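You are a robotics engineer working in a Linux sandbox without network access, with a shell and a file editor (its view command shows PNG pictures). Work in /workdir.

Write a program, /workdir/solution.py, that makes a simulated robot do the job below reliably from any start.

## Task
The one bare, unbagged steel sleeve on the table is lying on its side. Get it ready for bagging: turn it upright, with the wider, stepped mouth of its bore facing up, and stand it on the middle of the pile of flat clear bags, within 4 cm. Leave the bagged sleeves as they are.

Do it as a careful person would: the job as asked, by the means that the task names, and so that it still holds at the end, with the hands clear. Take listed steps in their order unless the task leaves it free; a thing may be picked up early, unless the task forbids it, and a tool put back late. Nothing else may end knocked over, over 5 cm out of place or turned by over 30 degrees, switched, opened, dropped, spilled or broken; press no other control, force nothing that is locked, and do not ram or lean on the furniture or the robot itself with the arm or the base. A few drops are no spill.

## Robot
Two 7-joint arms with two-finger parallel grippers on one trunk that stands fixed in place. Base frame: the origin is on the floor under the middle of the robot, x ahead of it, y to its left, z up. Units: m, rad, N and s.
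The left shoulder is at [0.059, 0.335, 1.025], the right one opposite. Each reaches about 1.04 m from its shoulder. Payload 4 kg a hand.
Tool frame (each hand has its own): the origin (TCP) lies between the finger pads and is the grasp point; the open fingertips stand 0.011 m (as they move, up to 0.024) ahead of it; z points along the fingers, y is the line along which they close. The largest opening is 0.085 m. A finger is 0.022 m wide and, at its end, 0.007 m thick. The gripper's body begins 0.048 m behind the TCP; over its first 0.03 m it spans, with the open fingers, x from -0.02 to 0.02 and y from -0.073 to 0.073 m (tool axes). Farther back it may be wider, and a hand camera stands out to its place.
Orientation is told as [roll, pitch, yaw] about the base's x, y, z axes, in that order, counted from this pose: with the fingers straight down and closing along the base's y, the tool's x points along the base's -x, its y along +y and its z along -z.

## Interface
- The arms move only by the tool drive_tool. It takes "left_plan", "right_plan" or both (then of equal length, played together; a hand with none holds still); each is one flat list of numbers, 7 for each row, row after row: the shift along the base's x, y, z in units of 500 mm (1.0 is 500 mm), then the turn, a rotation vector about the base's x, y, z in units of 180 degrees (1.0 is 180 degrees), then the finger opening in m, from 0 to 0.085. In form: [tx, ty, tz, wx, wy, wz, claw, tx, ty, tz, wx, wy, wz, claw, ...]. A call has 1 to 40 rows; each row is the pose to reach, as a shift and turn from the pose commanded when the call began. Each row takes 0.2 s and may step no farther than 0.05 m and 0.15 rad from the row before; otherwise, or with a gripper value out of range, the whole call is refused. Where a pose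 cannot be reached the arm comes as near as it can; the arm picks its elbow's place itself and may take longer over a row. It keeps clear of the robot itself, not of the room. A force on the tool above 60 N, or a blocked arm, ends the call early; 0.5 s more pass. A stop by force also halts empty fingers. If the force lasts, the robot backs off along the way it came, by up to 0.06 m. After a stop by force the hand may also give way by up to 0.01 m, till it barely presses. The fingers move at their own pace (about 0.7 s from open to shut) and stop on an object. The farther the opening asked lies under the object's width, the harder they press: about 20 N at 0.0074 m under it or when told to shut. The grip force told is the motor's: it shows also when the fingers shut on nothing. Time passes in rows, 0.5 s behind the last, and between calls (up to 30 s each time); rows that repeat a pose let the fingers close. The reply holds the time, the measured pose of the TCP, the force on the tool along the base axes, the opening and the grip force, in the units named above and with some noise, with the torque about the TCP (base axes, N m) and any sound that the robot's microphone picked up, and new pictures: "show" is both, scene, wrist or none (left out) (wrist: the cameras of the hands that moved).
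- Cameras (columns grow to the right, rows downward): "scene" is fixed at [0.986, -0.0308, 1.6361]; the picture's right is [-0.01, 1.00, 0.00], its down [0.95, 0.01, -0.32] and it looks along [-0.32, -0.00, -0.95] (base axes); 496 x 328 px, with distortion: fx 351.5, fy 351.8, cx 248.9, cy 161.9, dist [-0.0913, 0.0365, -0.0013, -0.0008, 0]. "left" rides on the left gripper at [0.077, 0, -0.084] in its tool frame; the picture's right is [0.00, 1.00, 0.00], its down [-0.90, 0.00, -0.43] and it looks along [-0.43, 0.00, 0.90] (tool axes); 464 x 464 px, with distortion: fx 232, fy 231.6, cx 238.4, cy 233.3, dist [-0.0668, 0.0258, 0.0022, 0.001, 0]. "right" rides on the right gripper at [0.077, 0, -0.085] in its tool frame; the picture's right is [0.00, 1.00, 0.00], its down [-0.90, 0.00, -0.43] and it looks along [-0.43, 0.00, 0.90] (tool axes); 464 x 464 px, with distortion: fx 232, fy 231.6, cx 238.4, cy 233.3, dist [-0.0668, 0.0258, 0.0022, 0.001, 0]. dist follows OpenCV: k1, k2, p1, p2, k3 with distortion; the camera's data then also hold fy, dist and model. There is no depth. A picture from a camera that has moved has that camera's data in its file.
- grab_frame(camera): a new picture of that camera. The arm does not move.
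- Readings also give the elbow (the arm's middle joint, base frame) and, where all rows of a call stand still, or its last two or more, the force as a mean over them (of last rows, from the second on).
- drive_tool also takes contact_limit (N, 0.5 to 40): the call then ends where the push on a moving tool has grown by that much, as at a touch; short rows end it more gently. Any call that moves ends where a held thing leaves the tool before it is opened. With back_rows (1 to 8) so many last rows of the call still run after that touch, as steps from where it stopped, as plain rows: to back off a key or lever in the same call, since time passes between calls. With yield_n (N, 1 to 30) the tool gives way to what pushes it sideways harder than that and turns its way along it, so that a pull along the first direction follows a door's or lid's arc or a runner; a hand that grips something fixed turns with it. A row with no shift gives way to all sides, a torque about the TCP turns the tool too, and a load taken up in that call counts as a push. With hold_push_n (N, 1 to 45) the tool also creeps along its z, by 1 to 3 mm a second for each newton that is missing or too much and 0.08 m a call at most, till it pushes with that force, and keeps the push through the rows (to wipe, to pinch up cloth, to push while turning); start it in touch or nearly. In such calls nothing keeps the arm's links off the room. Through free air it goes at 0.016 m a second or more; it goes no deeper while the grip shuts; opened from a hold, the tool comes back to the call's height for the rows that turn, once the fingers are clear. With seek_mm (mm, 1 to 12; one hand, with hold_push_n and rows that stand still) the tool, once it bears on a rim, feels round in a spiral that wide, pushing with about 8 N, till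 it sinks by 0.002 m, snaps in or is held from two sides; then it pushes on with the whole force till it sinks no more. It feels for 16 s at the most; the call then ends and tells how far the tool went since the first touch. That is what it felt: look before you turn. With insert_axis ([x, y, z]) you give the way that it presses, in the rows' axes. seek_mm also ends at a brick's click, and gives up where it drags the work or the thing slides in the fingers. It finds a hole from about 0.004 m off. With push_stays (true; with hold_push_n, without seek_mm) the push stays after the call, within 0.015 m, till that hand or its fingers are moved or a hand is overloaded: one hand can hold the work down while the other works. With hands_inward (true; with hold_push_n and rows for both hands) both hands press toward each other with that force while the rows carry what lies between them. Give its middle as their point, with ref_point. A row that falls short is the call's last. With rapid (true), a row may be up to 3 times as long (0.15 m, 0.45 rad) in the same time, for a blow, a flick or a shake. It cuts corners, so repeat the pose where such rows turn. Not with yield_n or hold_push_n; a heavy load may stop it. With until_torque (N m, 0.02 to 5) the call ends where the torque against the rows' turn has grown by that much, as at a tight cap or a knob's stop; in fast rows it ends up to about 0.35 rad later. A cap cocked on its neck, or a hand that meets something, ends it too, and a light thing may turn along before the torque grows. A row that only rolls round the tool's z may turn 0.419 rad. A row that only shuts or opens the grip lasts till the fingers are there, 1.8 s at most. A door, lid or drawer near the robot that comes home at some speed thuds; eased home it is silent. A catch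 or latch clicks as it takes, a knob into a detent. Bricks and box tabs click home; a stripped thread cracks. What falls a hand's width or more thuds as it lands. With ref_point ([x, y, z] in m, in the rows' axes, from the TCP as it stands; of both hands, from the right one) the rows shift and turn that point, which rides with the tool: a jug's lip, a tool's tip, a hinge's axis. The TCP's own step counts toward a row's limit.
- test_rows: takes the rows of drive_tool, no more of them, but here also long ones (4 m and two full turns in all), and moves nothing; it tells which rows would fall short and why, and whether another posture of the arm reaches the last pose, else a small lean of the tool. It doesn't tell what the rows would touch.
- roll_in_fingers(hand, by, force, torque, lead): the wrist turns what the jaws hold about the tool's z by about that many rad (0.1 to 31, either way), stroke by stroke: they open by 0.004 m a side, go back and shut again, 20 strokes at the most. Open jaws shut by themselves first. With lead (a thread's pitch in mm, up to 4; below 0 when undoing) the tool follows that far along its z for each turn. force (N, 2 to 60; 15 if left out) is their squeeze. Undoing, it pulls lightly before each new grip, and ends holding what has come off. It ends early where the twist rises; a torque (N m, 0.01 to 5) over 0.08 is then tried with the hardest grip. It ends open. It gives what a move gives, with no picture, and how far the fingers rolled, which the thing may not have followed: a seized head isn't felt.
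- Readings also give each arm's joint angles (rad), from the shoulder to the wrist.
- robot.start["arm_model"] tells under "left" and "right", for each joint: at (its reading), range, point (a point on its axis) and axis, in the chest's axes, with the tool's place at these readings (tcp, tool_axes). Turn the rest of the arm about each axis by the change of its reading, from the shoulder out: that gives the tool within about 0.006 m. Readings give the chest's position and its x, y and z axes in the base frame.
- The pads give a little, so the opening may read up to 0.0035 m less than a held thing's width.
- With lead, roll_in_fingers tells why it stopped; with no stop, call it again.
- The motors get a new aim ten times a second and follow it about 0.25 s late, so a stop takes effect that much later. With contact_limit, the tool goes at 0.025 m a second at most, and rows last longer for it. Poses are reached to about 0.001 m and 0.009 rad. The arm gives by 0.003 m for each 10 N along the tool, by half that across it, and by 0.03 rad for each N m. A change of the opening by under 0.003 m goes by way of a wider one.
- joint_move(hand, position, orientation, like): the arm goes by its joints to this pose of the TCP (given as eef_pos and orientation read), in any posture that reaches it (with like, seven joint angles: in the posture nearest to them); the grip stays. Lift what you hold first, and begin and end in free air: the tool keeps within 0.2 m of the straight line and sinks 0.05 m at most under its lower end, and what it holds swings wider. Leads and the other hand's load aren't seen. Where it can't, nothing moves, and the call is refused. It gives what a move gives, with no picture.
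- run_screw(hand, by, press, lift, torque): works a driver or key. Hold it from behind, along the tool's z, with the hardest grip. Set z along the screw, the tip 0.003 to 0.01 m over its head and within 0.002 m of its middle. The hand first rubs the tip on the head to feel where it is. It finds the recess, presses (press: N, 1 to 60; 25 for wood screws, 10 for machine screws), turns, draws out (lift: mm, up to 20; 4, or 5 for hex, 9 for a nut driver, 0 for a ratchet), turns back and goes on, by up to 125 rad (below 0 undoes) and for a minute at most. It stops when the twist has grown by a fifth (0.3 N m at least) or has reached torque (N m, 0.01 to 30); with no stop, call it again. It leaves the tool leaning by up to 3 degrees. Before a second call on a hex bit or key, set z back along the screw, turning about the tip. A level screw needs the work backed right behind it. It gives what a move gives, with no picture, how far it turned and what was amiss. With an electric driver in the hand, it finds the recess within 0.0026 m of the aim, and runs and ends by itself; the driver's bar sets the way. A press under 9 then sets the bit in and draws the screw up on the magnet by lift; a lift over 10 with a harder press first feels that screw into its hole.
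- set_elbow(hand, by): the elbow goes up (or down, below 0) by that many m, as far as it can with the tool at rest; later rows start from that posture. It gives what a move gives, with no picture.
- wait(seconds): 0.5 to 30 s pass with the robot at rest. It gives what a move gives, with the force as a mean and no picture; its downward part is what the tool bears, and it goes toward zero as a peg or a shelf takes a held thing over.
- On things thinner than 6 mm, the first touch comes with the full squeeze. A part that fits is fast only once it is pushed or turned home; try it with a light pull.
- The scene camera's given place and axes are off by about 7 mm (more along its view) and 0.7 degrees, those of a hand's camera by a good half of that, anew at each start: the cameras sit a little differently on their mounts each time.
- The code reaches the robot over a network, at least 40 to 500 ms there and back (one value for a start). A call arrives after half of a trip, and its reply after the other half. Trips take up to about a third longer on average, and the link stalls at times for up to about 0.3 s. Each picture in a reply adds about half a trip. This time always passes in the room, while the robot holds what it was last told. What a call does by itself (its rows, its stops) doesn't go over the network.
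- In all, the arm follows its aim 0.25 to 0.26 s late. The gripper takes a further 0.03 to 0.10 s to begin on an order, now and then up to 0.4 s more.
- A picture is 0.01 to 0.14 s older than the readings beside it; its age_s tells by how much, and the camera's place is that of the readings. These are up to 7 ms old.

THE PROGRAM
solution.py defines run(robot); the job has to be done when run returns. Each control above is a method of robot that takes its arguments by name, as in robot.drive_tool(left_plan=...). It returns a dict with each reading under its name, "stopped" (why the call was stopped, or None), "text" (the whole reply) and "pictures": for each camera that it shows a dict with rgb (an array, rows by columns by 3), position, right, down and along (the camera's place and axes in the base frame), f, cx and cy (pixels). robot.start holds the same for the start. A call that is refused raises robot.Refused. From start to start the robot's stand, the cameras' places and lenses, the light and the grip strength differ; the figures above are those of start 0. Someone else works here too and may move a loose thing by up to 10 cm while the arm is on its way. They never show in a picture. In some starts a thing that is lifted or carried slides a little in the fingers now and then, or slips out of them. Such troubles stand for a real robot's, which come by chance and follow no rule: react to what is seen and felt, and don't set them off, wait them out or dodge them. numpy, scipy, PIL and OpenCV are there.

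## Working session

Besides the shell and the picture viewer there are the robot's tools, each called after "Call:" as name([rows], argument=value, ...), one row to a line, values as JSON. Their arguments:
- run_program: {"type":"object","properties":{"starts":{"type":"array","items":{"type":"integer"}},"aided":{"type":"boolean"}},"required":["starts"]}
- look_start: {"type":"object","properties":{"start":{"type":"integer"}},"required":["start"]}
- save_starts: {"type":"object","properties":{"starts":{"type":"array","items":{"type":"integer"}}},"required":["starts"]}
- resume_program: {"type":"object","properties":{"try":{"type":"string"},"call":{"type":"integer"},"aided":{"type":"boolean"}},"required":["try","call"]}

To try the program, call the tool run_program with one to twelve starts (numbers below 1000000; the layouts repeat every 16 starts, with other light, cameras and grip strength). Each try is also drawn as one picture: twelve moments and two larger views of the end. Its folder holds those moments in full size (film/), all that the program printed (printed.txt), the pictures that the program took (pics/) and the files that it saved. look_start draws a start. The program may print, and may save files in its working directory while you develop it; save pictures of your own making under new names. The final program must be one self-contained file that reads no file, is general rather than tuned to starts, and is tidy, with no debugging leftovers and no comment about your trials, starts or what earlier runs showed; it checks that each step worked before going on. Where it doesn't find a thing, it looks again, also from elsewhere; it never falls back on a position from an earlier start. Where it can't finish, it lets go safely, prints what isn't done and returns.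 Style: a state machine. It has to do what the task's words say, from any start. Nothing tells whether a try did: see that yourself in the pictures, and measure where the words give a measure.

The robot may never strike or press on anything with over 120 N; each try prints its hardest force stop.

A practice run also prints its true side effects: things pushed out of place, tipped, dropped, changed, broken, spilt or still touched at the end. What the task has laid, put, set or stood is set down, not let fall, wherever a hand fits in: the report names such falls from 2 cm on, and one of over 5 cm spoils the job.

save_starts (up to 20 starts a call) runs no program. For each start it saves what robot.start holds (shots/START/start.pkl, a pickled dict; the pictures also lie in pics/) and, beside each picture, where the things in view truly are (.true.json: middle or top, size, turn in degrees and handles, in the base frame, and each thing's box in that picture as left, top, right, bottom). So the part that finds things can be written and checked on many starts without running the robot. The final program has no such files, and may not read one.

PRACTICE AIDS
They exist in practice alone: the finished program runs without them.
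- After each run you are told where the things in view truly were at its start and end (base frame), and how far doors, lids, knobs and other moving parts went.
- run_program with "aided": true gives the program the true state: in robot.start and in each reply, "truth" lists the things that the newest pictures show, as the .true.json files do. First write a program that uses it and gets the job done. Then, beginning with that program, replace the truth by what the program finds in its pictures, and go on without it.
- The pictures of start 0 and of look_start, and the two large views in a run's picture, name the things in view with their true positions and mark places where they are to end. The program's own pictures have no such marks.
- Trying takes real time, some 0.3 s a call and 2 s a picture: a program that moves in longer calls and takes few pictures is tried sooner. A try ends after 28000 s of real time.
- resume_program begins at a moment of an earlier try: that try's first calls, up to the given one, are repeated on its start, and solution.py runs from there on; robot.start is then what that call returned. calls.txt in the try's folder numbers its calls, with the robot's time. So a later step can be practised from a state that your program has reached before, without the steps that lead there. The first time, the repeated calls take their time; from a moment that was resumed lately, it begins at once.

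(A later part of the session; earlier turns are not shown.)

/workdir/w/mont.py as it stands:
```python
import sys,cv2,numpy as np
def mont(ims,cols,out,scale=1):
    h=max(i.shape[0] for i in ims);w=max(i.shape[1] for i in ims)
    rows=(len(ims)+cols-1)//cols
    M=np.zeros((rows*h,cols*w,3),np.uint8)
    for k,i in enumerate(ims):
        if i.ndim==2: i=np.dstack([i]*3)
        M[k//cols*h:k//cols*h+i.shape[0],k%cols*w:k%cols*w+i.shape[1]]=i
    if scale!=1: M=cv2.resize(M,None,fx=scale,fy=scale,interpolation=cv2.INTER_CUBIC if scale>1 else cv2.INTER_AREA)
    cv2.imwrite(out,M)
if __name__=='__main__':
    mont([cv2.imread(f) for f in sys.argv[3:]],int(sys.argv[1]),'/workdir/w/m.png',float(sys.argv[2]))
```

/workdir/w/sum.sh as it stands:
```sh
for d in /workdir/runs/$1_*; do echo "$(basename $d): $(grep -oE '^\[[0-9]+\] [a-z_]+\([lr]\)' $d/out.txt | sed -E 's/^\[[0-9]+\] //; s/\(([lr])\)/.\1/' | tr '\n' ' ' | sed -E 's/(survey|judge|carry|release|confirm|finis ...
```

View /workdir/w/m.png

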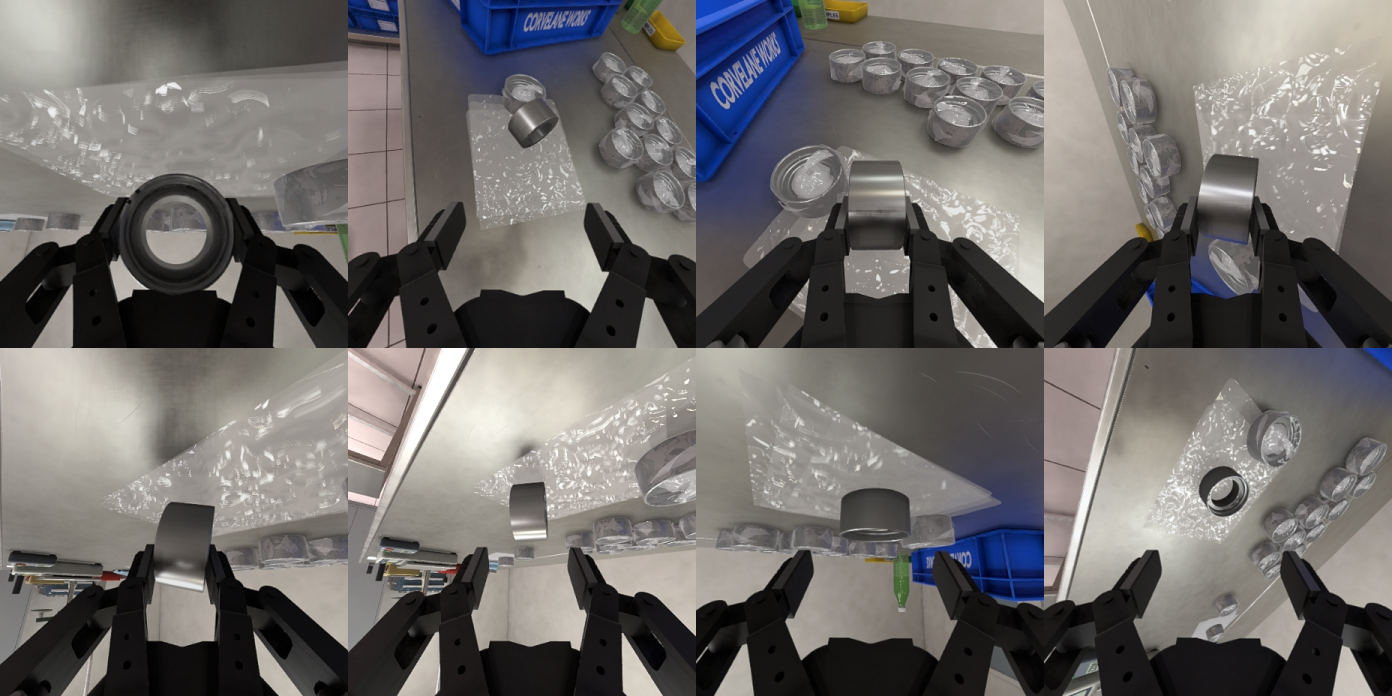

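Call:
run_program(starts=[115,116,117,118,119,120,121,122,123,124,125,126])

```text
start 115: the program ran to its end; ended at 80 s after 29 calls; force stops 0; side effects: none; picture: runs/012_start115/film.png
truly, at the start (base frame, m): bare steel sleeve middle [0.868, 0.009, 0.802], turned -103.0 degrees; pile of clear bags top [0.872, 0.038, 0.768], turned -96.0 degrees
truly, at the end (base frame, m): bare steel sleeve middle [0.868, 0.029, 0.786], turned 141.0 degrees; pile of clear bags top [0.872, 0.038, 0.768], turned -96.0 degrees; counter's clear key middle [0.753, -0.478, 0.794], slid to -0.0 (shut 0.0, open 0.002); counter's plus key middle [0.753, -0.512, 0.794], slid to -0.0 (shut 0.0, open 0.002); piece counter middle [0.775, -0.495, 0.779], turned -90.0 degrees
truly, parts that move: counter's clear key slides from 0 (shut) to 2 (open) mm: -0 at the start, -0 to -0 on the way, -0 at the end; counter's plus key slides from 0 (shut) to 2 (open) mm: -0 at the start, -0 to -0 on the way, -0 at the end

start 116: the program ran to its end; ended at 87 s after 30 calls; force stops 0; side effects: none; picture: runs/012_start116/film.png
truly, at the start (base frame, m): bare steel sleeve middle [0.868, 0.059, 0.802], turned -103.0 degrees; pile of clear bags top [0.872, 0.088, 0.768], turned -96.0 degrees; counter's clear key middle [0.753, -0.428, 0.794], slid to -0.0 (shut 0.0, open 0.002); bagged steel sleeve middle [0.891, 0.168, 0.785], turned -90.0 degrees; flat clear bag middle [0.873, 0.089, 0.766]; counter's plus key middle [0.753, -0.462, 0.794], slid to -0.0 (shut 0.0, open 0.002); bagged steel sleeve middle [0.885, 0.341, 0.804], turned -160.0 degrees; bagged steel sleeve middle [0.872, 0.376, 0.804], turned -160.0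 degrees; flat clear bag middle [0.87, 0.067, 0.768]; flat clear bag middle [0.868, 0.056, 0.767]; bagged steel sleeve middle [0.859, 0.41, 0.804], turned -128.0 degrees; piece counter middle [0.775, -0.445, 0.779], turned -90.0 degrees; bagged steel sleeve middle [0.846, 0.444, 0.804], turned -160.0 degrees
truly, at the end (base frame, m): bare steel sleeve middle [0.87, 0.08, 0.786], turned 147.0 degrees; pile of clear bags top [0.872, 0.088, 0.768], turned -96.0 degrees; counter's clear key middle [0.753, -0.428, 0.794], slid to -0.0 (shut 0.0, open 0.002); counter's plus key middle [0.753, -0.462, 0.794], slid to -0.0 (shut 0.0, open 0.002); piece counter middle [0.775, -0.445, 0.779], turned -90.0 degrees
truly, parts that move: counter's clear key slides from 0 (shut) to 2 (open) mm: -0 at the start, -0 to -0 on the way, -0 at the end; counter's plus key slides from 0 (shut) to 2 (open) mm: -0 at the start, -0 to -0 on the way, -0 at the end

start 117: the program ran to its end; ended at 114 s after 45 calls; force stops 0; side effects: none; picture: runs/012_start117/film.png
truly, at the start (base frame, m): bare steel sleeve middle [0.818, 0.009, 0.802], turned -103.0 degrees; pile of clear bags top [0.822, 0.038, 0.768], turned -96.0 degrees; counter's clear key middle [0.703, -0.478, 0.794], slid to -0.0 (shut 0.0, open 0.002); bagged steel sleeve middle [0.809, 0.36, 0.804], turned -128.0 degrees; bagged steel sleeve middle [0.796, 0.394, 0.804], turned -160.0 degrees; bagged steel sleeve middle [0.822, 0.326, 0.804], turned -160.0 degrees; bagged steel sleeve middle [0.784, 0.429, 0.804], turned 20.0 degrees; bagged steel sleeve middle [0.834, 0.291, 0.804], turned -160.0 degrees; bagged steel sleeve middle [0.771, 0.463, 0.804], turned 52.0 degrees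; counter's plus key middle [0.703, -0.512, 0.794], slid to -0.0 (shut 0.0, open 0.002); piece counter middle [0.725, -0.495, 0.779], turned -90.0 degrees; bagged steel sleeve middle [0.758, 0.497, 0.804], turned -160.0 degrees; bagged steel sleeve middle [0.875, 0.385, 0.804], turned 20.0 degrees; bagged steel sleeve middle [0.863, 0.42, 0.804], turned 20.0 degrees; bagged steel sleeve middle [0.841, 0.118, 0.785], turned -90.0 degrees; bagged steel sleeve middle [0.888, 0.351, 0.804], turned -160.0 degrees
truly, at the end (base frame, m): bare steel sleeve middle [0.817, 0.027, 0.786], turned -89.0 degrees; pile of clear bags top [0.822, 0.038, 0.768], turned -96.0 degrees; counter's clear key middle [0.703, -0.478, 0.794], slid to -0.0 (shut 0.0, open 0.002); counter's plus key middle [0.703, -0.512, 0.794], slid to -0.0 (shut 0.0, open 0.002); piece counter middle [0.725, -0.495, 0.779], turned -90.0 degrees; bagged steel sleeve middle [0.771, 0.463, 0.804], turned 52.0 degrees; bagged steel sleeve middle [0.784, 0.429, 0.804], turned 20.0 degrees; bagged steel sleeve middle [0.758, 0.497, 0.804], turned -160.0 degrees; bagged steel sleeve middle [0.796, 0.394, 0.804], turned -160.0 degrees; bagged steel sleeve middle [0.809, 0.36, 0.804], turned -128.0 degrees; bagged steel sleeve middle [0.822, 0.326, 0.804], turned -160.0 degrees
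truly, parts that move: counter's clear key slides from 0 (shut) to 2 (open) mm: -0 at the start, -0 to -0 on the way, -0 at the end; counter's plus key slides from 0 (shut) to 2 (open) mm: -0 at the start, -0 to -0 on the way, -0 at the end

start 118: the program ran to its end; ended at 86 s after 33 calls; force stops 0; side effects: none; picture: runs/012_start118/film.png
truly, at the start (base frame, m): bare steel sleeve middle [0.868, 0.009, 0.802], turned -103.0 degrees; bagged steel sleeve middle [0.859, 0.36, 0.804], turned -128.0 degrees; bagged steel sleeve middle [0.846, 0.394, 0.804], turned -160.0 degrees; bagged steel sleeve middle [0.872, 0.326, 0.804], turned -160.0 degrees; bagged steel sleeve middle [0.834, 0.429, 0.804], turned 20.0 degrees; bagged steel sleeve middle [0.884, 0.291, 0.804], turned -160.0 degrees; bagged steel sleeve middle [0.821, 0.463, 0.804], turned 52.0 degrees; bagged steel sleeve middle [0.808, 0.497, 0.804], turned -160.0 degrees; bagged steel sleeve middle [0.891, 0.118, 0.785], turned -90.0 degrees; bagged steel sleeve middle [0.925, 0.385, 0.804], turned 20.0 degrees; bagged steel sleeve middle [0.913, 0.42, 0.804], turned 20.0 degrees; bagged steel sleeve middle [0.938, 0.351, 0.804], turned -160.0 degrees; bagged steel sleeve middle [0.9, 0.454, 0.804], turned 20.0 degrees; bagged steel sleeve middle [0.951, 0.317, 0.804], turned 20.0 degrees; counter's clear key middle [0.753, -0.478, 0.794], slid to -0.0 (shut 0.0, open 0.002); bagged steel sleeve middle [0.887, 0.488, 0.804], turned -160.0 degrees
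truly, at the end (base frame, m): bare steel sleeve middle [0.87, 0.028, 0.786], turned 139.0 degrees; pile of clear bags top [0.872, 0.038, 0.768], turned -96.0 degrees; counter's clear key middle [0.753, -0.478, 0.794], slid to -0.0 (shut 0.0, open 0.002); counter's plus key middle [0.753, -0.512, 0.794], slid to -0.0 (shut 0.0, open 0.002); piece counter middle [0.775, -0.495, 0.779], turned -90.0 degrees
truly, parts that move: counter's clear key slides from 0 (shut) to 2 (open) mm: -0 at the start, -0 to -0 on the way, -0 at the end; counter's plus key slides from 0 (shut) to 2 (open) mm: -0 at the start, -0 to -0 on the way, -0 at the end

start 119: the program ran to its end; ended at 85 s after 36 calls; force stops 0; side effects: none; picture: runs/012_start119/film.png
truly, at the start (base frame, m): bare steel sleeve middle [0.868, 0.059, 0.802], turned -103.0 degrees; pile of clear bags top [0.872, 0.088, 0.768], turned -96.0 degrees; counter's clear key middle [0.753, -0.428, 0.794], slid to -0.0 (shut 0.0, open 0.002); counter's plus key middle [0.753, -0.462, 0.794], slid to -0.0 (shut 0.0, open 0.002); piece counter middle [0.775, -0.445, 0.779], turned -90.0 degrees; bagged steel sleeve middle [0.846, 0.444, 0.804], turned -160.0 degrees; bagged steel sleeve middle [0.834, 0.479, 0.804], turned 20.0 degrees; bagged steel sleeve middle [0.859, 0.41, 0.804], turned -128.0 degrees; bagged steel sleeve middle [0.821, 0.513, 0.804], turned 52.0 degrees; bagged steel sleeve middle [0.872, 0.376, 0.804], turned -160.0 degrees; bagged steel sleeve middle [0.808, 0.547, 0.804], turned -160.0 degrees; bagged steel sleeve middle [0.884, 0.341, 0.804], turned -160.0 degrees
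truly, at the end (base frame, m): bare steel sleeve middle [0.868, 0.082, 0.786], turned 140.0 degrees; pile of clear bags top [0.872, 0.088, 0.768], turned -96.0 degrees; counter's clear key middle [0.753, -0.428, 0.794], slid to -0.0 (shut 0.0, open 0.002); counter's plus key middle [0.753, -0.462, 0.794], slid to -0.0 (shut 0.0, open 0.002); piece counter middle [0.775, -0.445, 0.779], turned -90.0 degrees
truly, parts that move: counter's clear key slides from 0 (shut) to 2 (open) mm: -0 at the start, -0 to -0 on the way, -0 at the end; counter's plus key slides from 0 (shut) to 2 (open) mm: -0 at the start, -0 to -0 on the way, -0 at the end

start 120: the program ran to its end; ended at 75 s after 31 calls; force stops 0; side effects: none; picture: runs/012_start120/film.png
truly, at the start (base frame, m): bare steel sleeve middle [0.818, 0.009, 0.802], turned -103.0 degrees; bagged steel sleeve middle [0.796, 0.394, 0.804], turned -160.0 degrees; bagged steel sleeve middle [0.784, 0.429, 0.804], turned 20.0 degrees; bagged steel sleeve middle [0.809, 0.36, 0.804], turned -128.0 degrees; bagged steel sleeve middle [0.771, 0.463, 0.804], turned 52.0 degrees; bagged steel sleeve middle [0.822, 0.326, 0.804], turned -160.0 degrees; bagged steel sleeve middle [0.758, 0.497, 0.804], turned -160.0 degrees; bagged steel sleeve middle [0.834, 0.291, 0.804], turned -160.0 degrees; bagged steel sleeve middle [0.863, 0.419, 0.804], turned 20.0 degrees; bagged steel sleeve middle [0.85, 0.454, 0.804], turned 20.0 degrees; bagged steel sleeve middle [0.876, 0.385, 0.804], turned 20.0 degrees; bagged steel sleeve middle [0.837, 0.488, 0.804], turned -160.0 degrees; bagged steel sleeve middle [0.888, 0.351, 0.804], turned -160.0 degrees; counter's clear key middle [0.703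, -0.478, 0.794], slid to -0.0 (shut 0.0, open 0.002); bagged steel sleeve middle [0.825, 0.522, 0.804], turned 20.0 degrees; bagged steel sleeve middle [0.841, 0.118, 0.785], turned -90.0 degrees
truly, at the end (base frame, m): bare steel sleeve middle [0.816, 0.03, 0.786], turned 141.0 degrees; pile of clear bags top [0.822, 0.038, 0.768], turned -96.0 degrees; counter's clear key middle [0.703, -0.478, 0.794], slid to -0.0 (shut 0.0, open 0.002); counter's plus key middle [0.703, -0.512, 0.794], slid to -0.0 (shut 0.0, open 0.002); piece counter middle [0.725, -0.495, 0.779], turned -90.0 degrees; bagged steel sleeve middle [0.771, 0.463, 0.804], turned 52.0 degrees; bagged steel sleeve middle [0.784, 0.429, 0.804], turned 20.0 degrees; bagged steel sleeve middle [0.758, 0.497, 0.804], turned -160.0 degrees; bagged steel sleeve middle [0.796, 0.394, 0.804], turned -160.0 degrees; bagged steel sleeve middle [0.809, 0.36, 0.804], turned -128.0 degrees; bagged steel sleeve middle [0.822, 0.326, 0.804], turned -160.0 degrees
truly, parts that move: counter's clear key slides from 0 (shut) to 2 (open) mm: -0 at the start, -0 to -0 on the way, -0 at the end; counter's plus key slides from 0 (shut) to 2 (open) mm: -0 at the start, -0 to -0 on the way, -0 at the end

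start 121: the program ran to its end; ended at 80 s after 31 calls; force stops 0; side effects: none; picture: runs/012_start121/film.png
truly, at the start (base frame, m): bare steel sleeve middle [0.868, 0.009, 0.802], turned -103.0 degrees; pile of clear bags top [0.872, 0.038, 0.768], turned -96.0 degrees; counter's clear key middle [0.753, -0.478, 0.794], slid to -0.0 (shut 0.0, open 0.002)
truly, at the end (base frame, m): bare steel sleeve middle [0.871, 0.029, 0.786], turned 139.0 degrees; pile of clear bags top [0.872, 0.038, 0.768], turned -96.0 degrees; counter's clear key middle [0.753, -0.478, 0.794], slid to -0.0 (shut 0.0, open 0.002); counter's plus key middle [0.753, -0.512, 0.794], slid to -0.0 (shut 0.0, open 0.002); piece counter middle [0.775, -0.495, 0.779], turned -90.0 degrees
truly, parts that move: counter's clear key slides from 0 (shut) to 2 (open) mm: -0 at the start, -0 to -0 on the way, -0 at the end; counter's plus key slides from 0 (shut) to 2 (open) mm: -0 at the start, -0 to -0 on the way, -0 at the end

start 122: the program ran to its end; ended at 199 s after 88 calls; force stops 0; side effects: none; picture: runs/012_start122/film.png
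truly, at the start (base frame, m): bare steel sleeve middle [0.868, 0.059, 0.802], turned -103.0 degrees; pile of clear bags top [0.872, 0.088, 0.768], turned -96.0 degrees; bagged steel sleeve middle [0.859, 0.41, 0.804], turned -128.0 degrees; bagged steel sleeve middle [0.846, 0.444, 0.804], turned -160.0 degrees; bagged steel sleeve middle [0.872, 0.376, 0.804], turned -160.0 degrees; bagged steel sleeve middle [0.834, 0.479, 0.804], turned 20.0 degrees; bagged steel sleeve middle [0.885, 0.341, 0.804], turned -160.0 degrees; bagged steel sleeve middle [0.821, 0.513, 0.804], turned 52.0 degrees; bagged steel sleeve middle [0.808, 0.547, 0.804], turned -160.0 degrees; bagged steel sleeve middle [0.891, 0.168, 0.785], turned -90.0 degrees; counter's clear key middle [0.753, -0.428, 0.794], slid to -0.0 (shut 0.0, open 0.002); flat clear bag middle [0.873, 0.089, 0.766]; bagged steel sleeve middle [0.926, 0.435, 0.804], turned 20.0 degrees; bagged steel sleeve middle [0.913, 0.469, 0.804], turned 20.0 degrees; bagged steel sleeve middle [0.938, 0.401, 0.804], turned -160.0 degrees; bagged steel sleeve middle [0.9, 0.504, 0.804], turned 20.0 degrees
truly, at the end (base frame, m): bare steel sleeve middle [0.869, 0.081, 0.786], turned 173.0 degrees; pile of clear bags top [0.872, 0.088, 0.768], turned -96.0 degrees; counter's clear key middle [0.753, -0.428, 0.794], slid to -0.0 (shut 0.0, open 0.002); counter's plus key middle [0.753, -0.462, 0.794], slid to -0.0 (shut 0.0, open 0.002); piece counter middle [0.775, -0.445, 0.779], turned -90.0 degrees
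truly, parts that move: counter's clear key slides from 0 (shut) to 2 (open) mm: -0 at the start, -0 to -0 on the way, -0 at the end; counter's plus key slides from 0 (shut) to 2 (open) mm: -0 at the start, -0 to -0 on the way, -0 at the end

start 123: the program ran to its end; ended at 78 s after 29 calls; force stops 0; side effects: none; picture: runs/012_start123/film.png
truly, at the start (base frame, m): bare steel sleeve middle [0.818, 0.009, 0.802], turned -103.0 degrees; pile of clear bags top [0.822, 0.038, 0.768], turned -96.0 degrees; counter's clear key middle [0.703, -0.478, 0.794], slid to -0.0 (shut 0.0, open 0.002); counter's plus key middle [0.703, -0.512, 0.794], slid to -0.0 (shut 0.0, open 0.002); piece counter middle [0.725, -0.495, 0.779], turned -90.0 degrees; bagged steel sleeve middle [0.841, 0.118, 0.785], turned -90.0 degrees; flat clear bag middle [0.818, 0.006, 0.767]; flat clear bag middle [0.82, 0.017, 0.768]
truly, at the end (base frame, m): bare steel sleeve middle [0.822, 0.032, 0.786], turned 149.0 degrees; pile of clear bags top [0.822, 0.038, 0.768], turned -96.0 degrees; counter's clear key middle [0.703, -0.478, 0.794], slid to -0.0 (shut 0.0, open 0.002); counter's plus key middle [0.703, -0.512, 0.794], slid to -0.0 (shut 0.0, open 0.002); piece counter middle [0.725, -0.495, 0.779], turned -90.0 degrees
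truly, parts that move: counter's clear key slides from 0 (shut) to 2 (open) mm: -0 at the start, -0 to -0 on the way, -0 at the end; counter's plus key slides from 0 (shut) to 2 (open) mm: -0 at the start, -0 to -0 on the way, -0 at the end

start 124: the program ran to its end; ended at 92 s after 30 calls; force stops 0; side effects: none; picture: runs/012_start124/film.png
truly, at the start (base frame, m): bare steel sleeve middle [0.868, 0.059, 0.802], turned -103.0 degrees; pile of clear bags top [0.872, 0.088, 0.768], turned -96.0 degrees; bagged steel sleeve middle [0.846, 0.444, 0.804], turned -160.0 degrees; bagged steel sleeve middle [0.834, 0.479, 0.804], turned 20.0 degrees; bagged steel sleeve middle [0.859, 0.41, 0.804], turned -128.0 degrees; bagged steel sleeve middle [0.821, 0.513, 0.804], turned 52.0 degrees; bagged steel sleeve middle [0.872, 0.376, 0.804], turned -160.0 degrees; bagged steel sleeve middle [0.808, 0.547, 0.804], turned -160.0 degrees; bagged steel sleeve middle [0.884, 0.341, 0.804], turned -160.0 degrees; bagged steel sleeve middle [0.913, 0.47, 0.804], turned 20.0 degrees; bagged steel sleeve middle [0.9, 0.504, 0.804], turned 20.0 degrees; bagged steel sleeve middle [0.925, 0.435, 0.804], turned 20.0 degrees; bagged steel sleeve middle [0.887, 0.538, 0.804], turned -160.0 degrees; bagged steel sleeve middle [0.938, 0.401, 0.804], turned -160.0 degrees; bagged steel sleeve middle [0.891, 0.168, 0.785], turned -90.0 degrees; bagged steel sleeve middle [0.875, 0.573, 0.804], turned 20.0 degrees
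truly, at the end (base frame, m): bare steel sleeve middle [0.87, 0.077, 0.786], turned 129.0 degrees; pile of clear bags top [0.872, 0.088, 0.768], turned -96.0 degrees; counter's clear key middle [0.753, -0.428, 0.794], slid to -0.0 (shut 0.0, open 0.002); counter's plus key middle [0.753, -0.462, 0.794], slid to -0.0 (shut 0.0, open 0.002); piece counter middle [0.775, -0.445, 0.779], turned -90.0 degrees
truly, parts that move: counter's clear key slides from 0 (shut) to 2 (open) mm: -0 at the start, -0 to -0 on the way, -0 at the end; counter's plus key slides from 0 (shut) to 2 (open) mm: -0 at the start, -0 to -0 on the way, -0 at the end

start 125: the program ran to its end; ended at 73 s after 29 calls; force stops 0; side effects: none; picture: runs/012_start125/film.png
truly, at the start (base frame, m): bare steel sleeve middle [0.818, 0.009, 0.802], turned -103.0 degrees; pile of clear bags top [0.822, 0.038, 0.768], turned -96.0 degrees; bagged steel sleeve middle [0.822, 0.326, 0.804], turned -160.0 degrees; bagged steel sleeve middle [0.834, 0.291, 0.804], turned -160.0 degrees; bagged steel sleeve middle [0.841, 0.118, 0.785], turned -90.0 degrees; counter's clear key middle [0.703, -0.478, 0.794], slid to -0.0 (shut 0.0, open 0.002); bagged steel sleeve middle [0.888, 0.351, 0.804], turned -160.0 degrees; bagged steel sleeve middle [0.876, 0.385, 0.804], turned 20.0 degrees; bagged steel sleeve middle [0.901, 0.316, 0.804], turned 20.0 degrees; flat clear bag middle [0.823, 0.039, 0.766]; bagged steel sleeve middle [0.863, 0.419, 0.804], turned 20.0 degrees; counter's plus key middle [0.703, -0.512, 0.794], slid to -0.0 (shut 0.0, open 0.002); flat clear bag middle [0.82, 0.017, 0.768]; piece counter middle [0.725, -0.495, 0.779], turned -90.0 degrees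; flat clear bag middle [0.818, 0.006, 0.767]; bagged steel sleeve middle [0.955, 0.376, 0.804], turned 20.0 degrees
truly, at the end (base frame, m): bare steel sleeve middle [0.822, 0.027, 0.786], turned 141.0 degrees; pile of clear bags top [0.822, 0.038, 0.768], turned -96.0 degrees; counter's clear key middle [0.703, -0.478, 0.794], slid to -0.0 (shut 0.0, open 0.002); counter's plus key middle [0.703, -0.512, 0.794], slid to -0.0 (shut 0.0, open 0.002); piece counter middle [0.725, -0.495, 0.779], turned -90.0 degrees; bagged steel sleeve middle [0.822, 0.326, 0.804], turned -160.0 degrees
truly, parts that move: counter's clear key slides from 0 (shut) to 2 (open) mm: -0 at the start, -0 to -0 on the way, -0 at the end; counter's plus key slides from 0 (shut) to 2 (open) mm: -0 at the start, -0 to -0 on the way, -0 at the end

start 126: the program ran to its end; ended at 97 s after 42 calls; force stops 0; side effects: none; picture: runs/012_start126/film.png
truly, at the start (base frame, m): bare steel sleeve middle [0.868, 0.059, 0.802], turned -103.0 degrees; pile of clear bags top [0.872, 0.088, 0.768], turned -96.0 degrees; bagged steel sleeve middle [0.846, 0.444, 0.804], turned -160.0 degrees; bagged steel sleeve middle [0.859, 0.41, 0.804], turned -128.0 degrees; bagged steel sleeve middle [0.834, 0.479, 0.804], turned 20.0 degrees; bagged steel sleeve middle [0.872, 0.376, 0.804], turned -160.0 degrees; bagged steel sleeve middle [0.821, 0.513, 0.804], turned 52.0 degrees; bagged steel sleeve middle [0.884, 0.341, 0.804], turned -160.0 degrees; bagged steel sleeve middle [0.808, 0.547, 0.804], turned -160.0 degrees; bagged steel sleeve middle [0.913, 0.47, 0.804], turned 20.0 degrees; bagged steel sleeve middle [0.925, 0.435, 0.804], turned 20.0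 degrees; bagged steel sleeve middle [0.9, 0.504, 0.804], turned 20.0 degrees; bagged steel sleeve middle [0.891, 0.168, 0.785], turned -90.0 degrees; bagged steel sleeve middle [0.938, 0.401, 0.804], turned -160.0 degrees; bagged steel sleeve middle [0.887, 0.538, 0.804], turned -160.0 degrees; bagged steel sleeve middle [0.951, 0.367, 0.804], turned 20.0 degrees
truly, at the end (base frame, m): bare steel sleeve middle [0.865, 0.079, 0.786], turned 140.0 degrees; pile of clear bags top [0.872, 0.088, 0.768], turned -96.0 degrees; counter's clear key middle [0.753, -0.428, 0.794], slid to -0.0 (shut 0.0, open 0.002); counter's plus key middle [0.753, -0.462, 0.794], slid to -0.0 (shut 0.0, open 0.002); piece counter middle [0.775, -0.445, 0.779], turned -90.0 degrees
truly, parts that move: counter's clear key slides from 0 (shut) to 2 (open) mm: -0 at the start, -0 to -0 on the way, -0 at the end; counter's plus key slides from 0 (shut) to 2 (open) mm: -0 at the start, -0 to -0 on the way, -0 at the end
```

```bash
cd /workdir && bash w/sum.sh 012; grep -v cannot runs/012_start117/out.txt; echo; grep -v cannot runs/012_start122/out.txt; F=""; for d in runs/012_*; do F="$F $(ls $d/pics/*_{left,right}.png | sort | tail -1)"; done; python3 w/mont.py 4 0.75 $F
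```

```text
012_start115: survey inspect.l judge plan approach grip.r carry carry carry set_down release judge confirm finish  cannot=0
    held 0.59 -1.1 -0.4  2.9 0.0
012_start116: survey inspect.l judge plan approach grip.r carry carry carry set_down release judge confirm finish  cannot=0
012_start117: survey inspect.l judge plan approach grip.r carry recover.r inspect.r judge plan approach grip.r carry carry carry set_down release judge confirm finish  cannot=0
    short right [0.815 0.015 0.82 ] a/t/r [22. 41. 74.] at [0.816 0.014 0.819] a/t/r [22. 41. 73.] stopped in row 18 (right hand): the held thing left the tool; the commanded pose is now the measured one [0.26, 1.11, -0.
[52] carry(r)->recover [0.816 0.014 0.819] a/t/r [22. 41. 73.] op 0.0595 F [-0.9, 0.0, 0.3] j7 0.70 stopped in row 18 (right hand): the held thing left the tool; the commanded pose is now the measured one
    held 0.85  3.7 -0.3  5.5 0.0
012_start118: survey inspect.l judge plan approach grip.r carry carry carry set_down release judge inspect.r judge confirm finish  cannot=0
012_start119: survey inspect.r judge plan approach grip.r carry carry carry set_down release judge confirm finish  cannot=4
012_start120: survey inspect.l judge plan approach grip.r carry carry carry carry set_down release judge confirm finish  cannot=0
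012_start121: survey inspect.r judge plan approach grip.r carry carry carry set_down release judge inspect.r judge confirm finish  cannot=0
012_start122: survey inspect.l judge plan approach grip.r carry recover.r inspect.l judge plan approach grip.r carry carry carry set_down release judge inspect.r judge plan approach grip.r carry carry carry carry set_down release judge confirm finish  cannot=7
    short right [0.867 0.072 0.822] a/t/r [15. 43. 80.] at [0.868 0.07  0.829] a/t/r [10. 44. 65.] stopped in row 13 (right hand): the held thing left the tool; the commanded pose is now the measured one [0.503, 1.269, -
[63] carry(r)->recover [0.868 0.07  0.829] a/t/r [10. 44. 65.] op 0.0596 F [0.3, 0.4, -0.1] j7 1.05 stopped in row 13 (right hand): the held thing left the tool; the commanded pose is now the measured one
    held 0.80 -4.4  0.1  5.5 0.0
012_start123: survey inspect.l judge plan approach grip.r carry carry carry set_down release judge confirm finish  cannot=0
012_start124: survey inspect.l judge plan approach grip.l carry carry carry set_down release judge confirm finish  cannot=1
012_start125: survey inspect.l judge plan approach grip.r carry carry carry set_down release judge confirm finish  cannot=0
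012_start126: survey inspect.l judge plan approach grip.r carry carry carry set_down release judge confirm finish  cannot=8
[0] survey(l)->inspect pile [0.831 0.037] 0.00 bench 0.7670 bagged 2 crates 1 lead [0.828 0.02  0.801] [-0.975  0.224  0.   ] 
[15] inspect(l)->judge [0.76  0.059 0.949] a/t/r [-30.  30.  -0.] op 0.0852 F [0.5, 0.3, -0.9] j7 2.24 
    saw ('0.74 0.51 True True', array([0.817, 0.008, 0.802]), array([-0.976,  0.216,  0.   ]))
[15] judge(l)->plan pile [0.817 0.027] 0.60 bench 0.7673 bagged 2 crates 1 
[12] plan(r)->approach cost 0.71 ax [ 0.82  0.   -0.57] pick [0.813 0.009 0.796] a/t/r [-12.  35.  12.] place [0.821 0.031 0.789] a/t/r [ 45.  55. 135.] roll 2.14 
    saw ('0.78 0.63 True True', array([0.816, 0.009, 0.803]), array([-0.974,  0.226,  0.   ]))
[43] approach(r)->grip pile [0.817 0.027] 0.60 bench 0.7675 bagged 2 crates 1 
[46] grip(r)->carry [0.812 0.011 0.804] a/t/r [-12.  35.  12.] op 0.0676 F [0.0, 2.2, 1.1] j7 1.88 
    held 0.85 [ 3.7 -0.3  5.5] 0.0
    short right [0.815 0.015 0.82 ] a/t/r [22. 41. 74.] at [0.816 0.014 0.819] a/t/r [22. 41. 73.] stopped in row 18 (right hand): the held thing left the tool; the commanded pose is now the measured one [0.26, 1.11, -0.419, 1.093, 1.009, 0.387, 0.705]
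[52] carry(r)->recover [0.816 0.014 0.819] a/t/r [22. 41. 73.] op 0.0595 F [-0.9, 0.0, 0.3] j7 0.70 stopped in row 18 (right hand): the held thing left the tool; the commanded pose is now the measured one
[56] recover(r)->inspect [ 0.774 -0.004  0.872] a/t/r [22. 41. 73.] op 0.0850 F [0.2, -1.1, 0.1] j7 0.64 
[64] inspect(r)->judge [ 0.782 -0.115  0.911] a/t/r [ 75.  50. 180.] op 0.0850 F [1.0, 0.4, 0.1] j7 0.01 
    saw ('0.80 0.65 True True', array([ 0.865, -0.004,  0.784]), array([0., 0., 1.]))
[64] judge(r)->plan pile [0.817 0.027] 0.60 bench 0.7673 bagged 2 crates 1 
[64] plan(r)->approach cost 0.89 ax [ 0.77  0.   -0.64] pick [ 0.87  -0.004  0.789] a/t/r [  -0.   50. -180.] place [0.822 0.03  0.789] a/t/r [ 30.  50. 150.] roll -0.52 
    saw ('0.92 0.77 True True', array([ 0.862, -0.005,  0.785]), array([0., 0., 1.]))
[83] approach(r)->grip pile [0.817 0.027] 0.60 bench 0.7673 bagged 7 crates 1 
[87] grip(r)->carry [ 0.867 -0.005  0.797] a/t/r [   0.   50. -180.] op 0.0677 F [-0.5, 0.4, -3.1] j7 -0.95 
    held 0.89 [-1.6 -0.1 -0.4] 0.0
[90] carry(r)->carry [0.847 0.013 0.798] a/t/r [ 15.  49. 165.] op 0.0677 F [0.0, 0.1, -3.3] j7 -0.69 
    held 0.86 [-2.3  0.2 -0.1] 0.0
[93] carry(r)->carry [0.822 0.03  0.797] a/t/r [ 30.  50. 150.] op 0.0677 F [-0.3, -0.9, -4.3] j7 -0.47 
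    held 0.88 [-1.   0.  -0.8] 0.0
[93] carry(r)->set_down [0.822 0.03  0.797] a/t/r [ 30.  50. 150.] op 0.0677 F [-0.3, -0.9, -4.3] j7 -0.47 
[96] set_down(r)->release [0.821 0.029 0.792] a/t/r [ 30.  50. 150.] op 0.0677 F [0.4, 0.0, -1.5] j7 -0.47 stopped in row 9 (right hand): the force on the tool changed by as much as was asked; the commanded pose now lies on the row's line, as far along as the tool got
[101] release(r)->judge  
    saw ('0.89 0.74 True True', array([0.818, 0.027, 0.785]), array([0., 0., 1.]))
[101] judge(r)->confirm pile [0.817 0.027] 0.60 bench 0.7673 bagged 7 crates 1 
[114] confirm(r)->finish  
Done: the sleeve stands on the middle of the pile, stepped mouth up.
[114] finish(r)->None  

[0] survey(l)->inspect pile [0.866 0.063] 0.00 bench 0.7670 bagged 2 crates 1 lead [0.864 0.047 0.801] [ 0.978 -0.208  0.   ] 
[16] inspect(l)->judge [0.794 0.067 0.943] a/t/r [-15.  30.  -0.] op 0.0852 F [-0.1, 0.4, -0.5] j7 2.24 
    saw ('0.75 0.57 True True', array([0.866, 0.059, 0.803]), array([-0.971,  0.238,  0.   ]))
[16] judge(l)->plan pile [0.868 0.079] 0.64 bench 0.7681 bagged 3 crates 1 
[13] plan(r)->approach cost 2.34 ax [ 0.71  0.   -0.71] pick [0.861 0.061 0.797] a/t/r [-6. 45. 17.] place [0.872 0.082 0.791] a/t/r [ 38.  45. 142.] roll 2.19 
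    saw ('0.77 0.62 True True', array([0.868, 0.06 , 0.802]), array([-0.972,  0.234,  0.   ]))
[56] approach(r)->grip pile [0.868 0.079] 0.64 bench 0.7678 bagged 3 crates 1 
[59] grip(r)->carry [0.863 0.061 0.801] a/t/r [-6. 46. 17.] op 0.0675 F [-0.3, 0.1, -3.7] j7 1.79 
    held 0.84 [ 1.1  0.3 -0.4] 0.0
    short right [0.867 0.072 0.822] a/t/r [15. 43. 80.] at [0.868 0.07  0.829] a/t/r [10. 44. 65.] stopped in row 13 (right hand): the held thing left the tool; the commanded pose is now the measured one [0.503, 1.269, -0.159, 0.635, 0.702, 0.593, 1.047]
[63] carry(r)->recover [0.868 0.07  0.829] a/t/r [10. 44. 65.] op 0.0596 F [0.3, 0.4, -0.1] j7 1.05 stopped in row 13 (right hand): the held thing left the tool; the commanded pose is now the measured one
[67] recover(r)->inspect [0.819 0.062 0.879] a/t/r [10. 44. 65.] op 0.0854 F [0.6, 0.6, -0.6] j7 0.92 
[83] inspect(l)->judge [0.776 0.147 0.902] a/t/r [-45.  50. 160.] op 0.0852 F [0.2, -0.2, 1.9] j7 -0.11 
    saw ('0.87 0.64 True True', array([0.885, 0.092, 0.802]), array([-0.709,  0.705,  0.   ]))
[83] judge(l)->plan pile [0.868 0.079] 0.64 bench 0.7680 bagged 3 crates 1 
[72] plan(r)->approach cost 7.60 ax [ 0. -1.  0.] pick [0.869 0.076 0.815] a/t/r [ 45.  60. 135.] place [0.822 0.006 0.812] a/t/r [ 75.  68. 105.] roll -0.52 
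    saw ('0.74 0.52 False False', array([0.888, 0.092, 0.802]), array([-0.693,  0.721,  0.   ]))
[117] approach(r)->grip pile [0.868 0.079] 0.64 bench 0.7680 bagged 4 crates 1 
[121] grip(r)->carry [0.87  0.075 0.82 ] a/t/r [ 45.  60. 135.] op 0.0343 F [0.0, -0.5, -3.3] j7 1.09 
    held 0.70 [1.5 0.6 0.1] 0.0
[124] carry(r)->carry [0.846 0.041 0.822] a/t/r [ 61.  63. 120.] op 0.0343 F [-1.1, 0.3, -3.5] j7 1.38 
    held 0.66 [ 1.6  0.8 -0.1] 0.0
[127] carry(r)->carry [0.822 0.007 0.82 ] a/t/r [ 75.  67. 105.] op 0.0343 F [0.7, 0.3, -3.7] j7 1.62 
    held 0.70 [ 2.   0.8 -0.4] 0.0
[127] carry(r)->set_down [0.822 0.007 0.82 ] a/t/r [ 75.  67. 105.] op 0.0343 F [0.7, 0.3, -3.7] j7 1.62 
[130] set_down(r)->release [0.822 0.006 0.812] a/t/r [ 75.  68. 105.] op 0.0343 F [0.4, 0.3, -0.4] j7 1.64 stopped in row 10 (right hand): the force on the tool changed by as much as was asked; the commanded pose now lies on the row's line, as far along as the tool got
[134] release(r)->judge  
    saw ('0.98 0.70 False False', array([0.83 , 0.033, 0.802]), array([ 0.965, -0.261,  0.   ]))
[134] judge(r)->inspect pile [0.868 0.079] 0.64 bench 0.7680 bagged 4 crates 1 
[143] inspect(r)->judge [ 0.702 -0.008  0.908] a/t/r [ 15.  50. 100.] op 0.0852 F [-0.7, -0.5, 0.2] j7 1.46 
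    saw ('0.74 0.50 True True', array([0.829, 0.033, 0.803]), array([-0.964,  0.267,  0.   ]))
[143] judge(r)->plan pile [0.868 0.079] 0.64 bench 0.7681 bagged 4 crates 1 
[143] plan(r)->approach cost 0.81 ax [ 0.71  0.   -0.71] pick [0.825 0.035 0.797] a/t/r [-16.  45.  16.] place [0.872 0.082 0.791] a/t/r [ 38.  45. 142.] roll 2.22 
    saw ('0.77 0.62 True True', array([0.828, 0.033, 0.802]), array([-0.965,  0.263,  0.   ]))
[166] approach(r)->grip pile [0.868 0.079] 0.64 bench 0.7681 bagged 4 crates 1 
[170] grip(r)->carry [0.823 0.034 0.802] a/t/r [-16.  45.  15.] op 0.0673 F [-0.2, 0.0, -3.4] j7 2.11 
    held 0.84 [-1.9  0.   2. ] 0.0
[174] carry(r)->carry [0.849 0.058 0.821] a/t/r [11. 42. 79.] op 0.0673 F [-0.2, -0.2, -4.1] j7 1.43 
    held 0.81 [-1.   0.3  1.8] 0.0
[179] carry(r)->carry [0.872 0.082 0.799] a/t/r [ 38.  45. 142.] op 0.0673 F [-0.4, -1.0, -4.0] j7 0.82 
    held 0.80 [-4.4  0.1  5.5] 0.0
[181] carry(r)->carry [0.871 0.083 0.806] a/t/r [ 37.  45. 143.] op 0.0673 F [0.2, 0.7, -4.0] j7 0.78 
    held 0.80 [0.1 0.1 0.3] 0.0
[181] carry(r)->set_down [0.871 0.083 0.806] a/t/r [ 37.  45. 143.] op 0.0673 F [0.2, 0.7, -4.0] j7 0.78 
[185] set_down(r)->release [0.871 0.083 0.798] a/t/r [ 37.  45. 143.] op 0.0673 F [0.9, 0.4, -0.5] j7 0.78 stopped in row 10 (right hand): the force on the tool changed by as much as was asked; the commanded pose now lies on the row's line, as far along as the tool got
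[189] release(r)->judge  
    saw ('0.93 0.78 True True', array([0.87 , 0.083, 0.784]), array([0., 0., 1.]))
[189] judge(r)->confirm pile [0.868 0.079] 0.64 bench 0.7681 bagged 4 crates 1 
[199] confirm(r)->finish  
Done: the sleeve stands on the middle of the pile, stepped mouth up.
[199] finish(r)->None  
```

View /workdir/w/m.png

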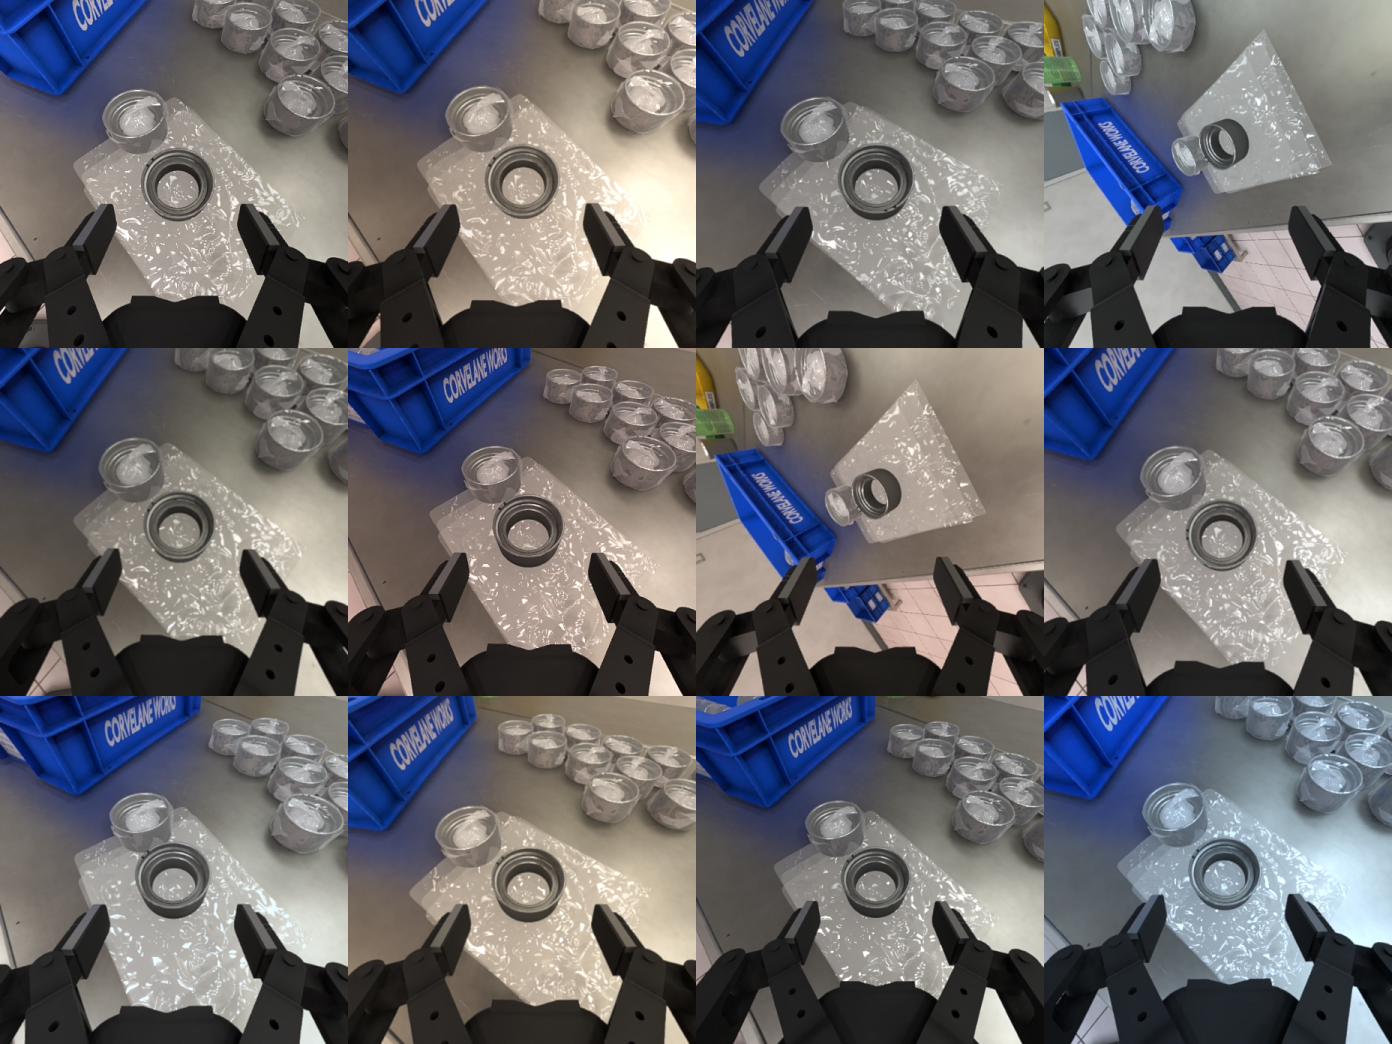

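```bash
cd /workdir && ls src w | head -80 && cat w/scramble.py && cat w/sim.py && cat w/sum.sh
```

```text
src:
p0_head.py
p1_vision.py
p2_things.py
p3_plan.py
p4_arm.py
p5_job.py

w:
bag.pkl
base.py
be.py
cam.py
cands.pkl
cands.py
collect.py
data.pkl
ev.py
f2.py
feats.py
he.py
he2.py
lib.py
m.png
mkdata.py
mont.py
pe.py
pe2.py
pe3.py
pf.py
rows.pkl
sc0.png
sc1.png
sc2.png
sc3.png
scan.py
scramble.py
sim.py
src_old
sub.py
sum.sh
t1.py
trace.py
v0.py
import pickle, sys, time
class Scr:
    """Development only: moves the sleeve about with the true state and logs pictures."""
    def __init__(s,robot,arms=None):
        s.r=robot; s.arms=arms or [Arm(robot,h) for h in ('left','right')]; s.log=[]
        s.rng=np.random.default_rng(int(robot.start['left_eef_pos'][0]*1e4+robot.start['left_eef_pos'][2]*1e6)+SEED)
        T=robot.start['truth']; t=[x for x in T if x['name']=='bare steel sleeve'][0]
        s.pile=np.array(t['centre'])+[0.004,0.029,-0.034]; s.bench=0.768
        s.S=sleeve_pose(np.array(t['centre']),heading(np.radians(t['yaw']-90)))
        d=s.pile-[0.872,0.038,0.768]
        s.obs=[round_obstacle(np.array(p)+d[:2],BAGGED_RADIUS,0.04) for p in ([0.891,0.118],[1.051,-0.003],[1.092,-0.098])]
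        s.obs.append(prism((np.array([0.982,0.448,0])+d+grid((-.2,.2),(-.15,.15),[0])@turn('z',np.radians(20)).T)[:,:2],0.115))
        s.arm=None
    def truth(s,r):
        l=[x for x in r.get('truth',[]) if x['name']=='bare steel sleeve']
        if not l: print('no truth'); return
        t=l[0]; ax=UP*np.sign(90-t['tilt']) if abs(t['tilt']-90)>45 else heading(np.radians(t['yaw']-90))
        if abs(t['tilt']-90)<45:
            if ax@s.S[:3,2]<0: ax=-ax
            if ax@s.S[:3,2]<0.9: print('AXIS DIFFERS',t,s.S[:3,2])
        print('truth',t['centre'],t['yaw'],t['tilt'],'expected',s.S[:3,3].round(3),s.S[:3,2].round(2))
        s.S=sleeve_pose(np.array(t['centre']),ax)
    def snap(s,tag,cam,upd=True):
        r=s.r.grab_frame(camera=cam)
        if upd: s.truth(r)
        s.log.append(dict(tag=tag,cam=cam,pic=r['pictures'][cam],truth=r.get('truth'),S=s.S.copy(),replies=[{k:v for k,v in a.reply.items() if k not in('pictures','truth')} for a in s.arms]))
    def travel(s,arm,end,opening=OPEN):
        for roll in arm.rolls(arm.pose,end):
            p=raised(path_between(arm.pose,end,0.045,roll),hand_points(OPEN),0.02,s.bench,s.obs+[sleeve_obstacle(s.S)])+[end]
            yield p
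    def use(s,arm):
        for o in s.arms:
            if o is not arm and norm(o.pose[:3,3]-o.rest[:3,3])>0.01:
                for p in s.travel(o,o.rest):
                    if o.can_follow(p): print('park',o.side,o.follow(p,OPEN),o.reading('joint angles')); break
                else: print('CANNOT PARK')
                print('untangle',o.untangle(),o.reading('joint angles'))
    def view(s,jit=0.04):
        for i,(arm,pose) in enumerate(viewpoints(s.arms,s.S[:3,3]+[*s.rng.normal(0,jit,2),0],s.S[:3,2],s.bench,s.obs)[:40:3]):
            s.use(arm)
            for p in s.travel(arm,pose):
                if arm.can_follow(p):
                    print('view',i,arm.side,arm.follow(p,OPEN),arm.reading('joint angles')); s.snap('view',arm.side); return
        print('NO VIEW')
    def bring(s,target,pics=True):
        for hop in range(5):
            if norm(s.S[:3,3]-target[:3,3])<0.015 and s.S[:3,2]@target[:3,2]>0.97: return True
            t0=time.process_time()
            spot=s.pile+[-0.01,-0.05,RADIUS]
            T=plan_transfers(s.arms,s.S,[(target,0)],[sleeve_pose(spot,heading(y)) for y in np.arange(24)*np.pi/12],s.bench,s.obs)
            print('plans',len(T),round(time.process_time()-t0,1))
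            ok=None
            for i,t in enumerate(T[:25]):
                a=t.arm; s.use(a); pre=shifted(t.pick,-0.07*t.pick[:3,2])
                pts=np.vstack([hand_points(t.grip.width),sleeve_points(t.grip.pose)])
                for p in s.travel(a,pre):
                    if not a.can_follow(p+[t.pick]): continue
                    for roll in a.rolls(t.pick,t.place):
                        c=raised([t.pick]+path_between(t.pick,t.place,0.02,roll),pts,0.012,s.bench,s.obs)
                        if a.can_follow(p+path_between(pre,t.pick,0.03)+c+[t.place]): ok=(p,c); break
                    if ok: break
                if ok: break
            if not ok: print('NO PLAN'); return False
            d=lambda P:(np.degrees([np.arctan2(P[1,2],P[0,2]),np.arccos(-P[2,2]),roll_of(P)]).round())
            print('transfer',i,round(t.cost,2),a.side,t.grip.pose[:3,2].round(2),d(t.pick),d(t.place),round(roll,2))
            res=[a.follow(p,t.grip.opening)]
            if pics: s.snap('pre',a.side)
            res+=[a.follow(path_between(pre,t.pick,0.01),contact_limit=8),a.set_fingers(t.grip.width-0.02),a.reading('opening'),a.reading('joint angles')]
            res+=[a.follow(c),a.reply['stopped'],a.reading('joint angles')]
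            s.S=a.pose@t.grip.pose
            if pics: s.snap('held',a.side,False); s.log[-1]['grip']=tuple(t.grip)
            res+=[a.slide(-UP*(a.pose[2,3]-t.place[2,3]+0.006),0.003,contact_limit=5),round(a.pose[2,3]-t.place[2,3],4)]
            s.S=t.place@t.grip.pose
            res+=[a.set_fingers(t.grip.opening),a.slide(-0.07*a.pose[:3,2],0.02),a.reply['time_s']]
            print(res); s.snap('back',a.side)
            if pics: s.view()
        return False
from lib import *
rng=np.random.default_rng(0)
d=lambda P:(np.degrees([np.arctan2(P[1,2],P[0,2]),np.arccos(-P[2,2]),roll_of(P)]).round())
Arm.can_follow=lambda s,p:True
Job.work_with=lambda s,a:None
for s in range(3):
    st=shot(s);j=Job(Fake(st));c=np.array(tr(st)['centre']);g=c+[0.004,0.029,-0.034]
    for k in range(2):
        j.sleeve=j.resting(c,heading(np.radians(167.)));j.pile=g[:2]+[0,-0.011]+rng.normal(0,0.004,2);j.bagged=[j.resting(g[:2]+o,UP) for o in([0.019,0.08],[0.179,-0.041])]
        t0=time.process_time();j.plan();t=j.transfer;t0=time.process_time()-t0
        p=j.carry_stages(j.roll)[0]
        print(s,(j.pile-g[:2]).round(3),t.arm.side,round(t.cost,2),d(t.pick),d(t.place),((t.place@t.grip.pose)[:2,3]-g[:2]).round(3),round(j.roll,1),[int(1e3*(sleeve_points(q@t.grip.pose)[:,2].min()-j.bench)) for q in p[::3]],round(t0,1))
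for d in /workdir/runs/$1_*; do echo "$(basename $d): $(grep -oE '^\[[0-9]+\] [a-z_]+\([lr]\)' $d/out.txt | sed -E 's/^\[[0-9]+\] //; s/\(([lr])\)/.\1/' | tr '\n' ' ' | sed -E 's/(survey|judge|carry|release|confirm|finish|set_down|approach|plan)\.[lr]/\1/g') cannot=$(grep -c cannot $d/out.txt)"; grep -E "short|SOUND|Not done|Error|refused|left the tool|saw None" $d/out.txt | cut -c1-220; grep held $d/out.txt | tr -d '[]' | awk '$1=="held" && ($3*$3+$5*$5>25 || $6!=0 || $2<0.6)'; done
```

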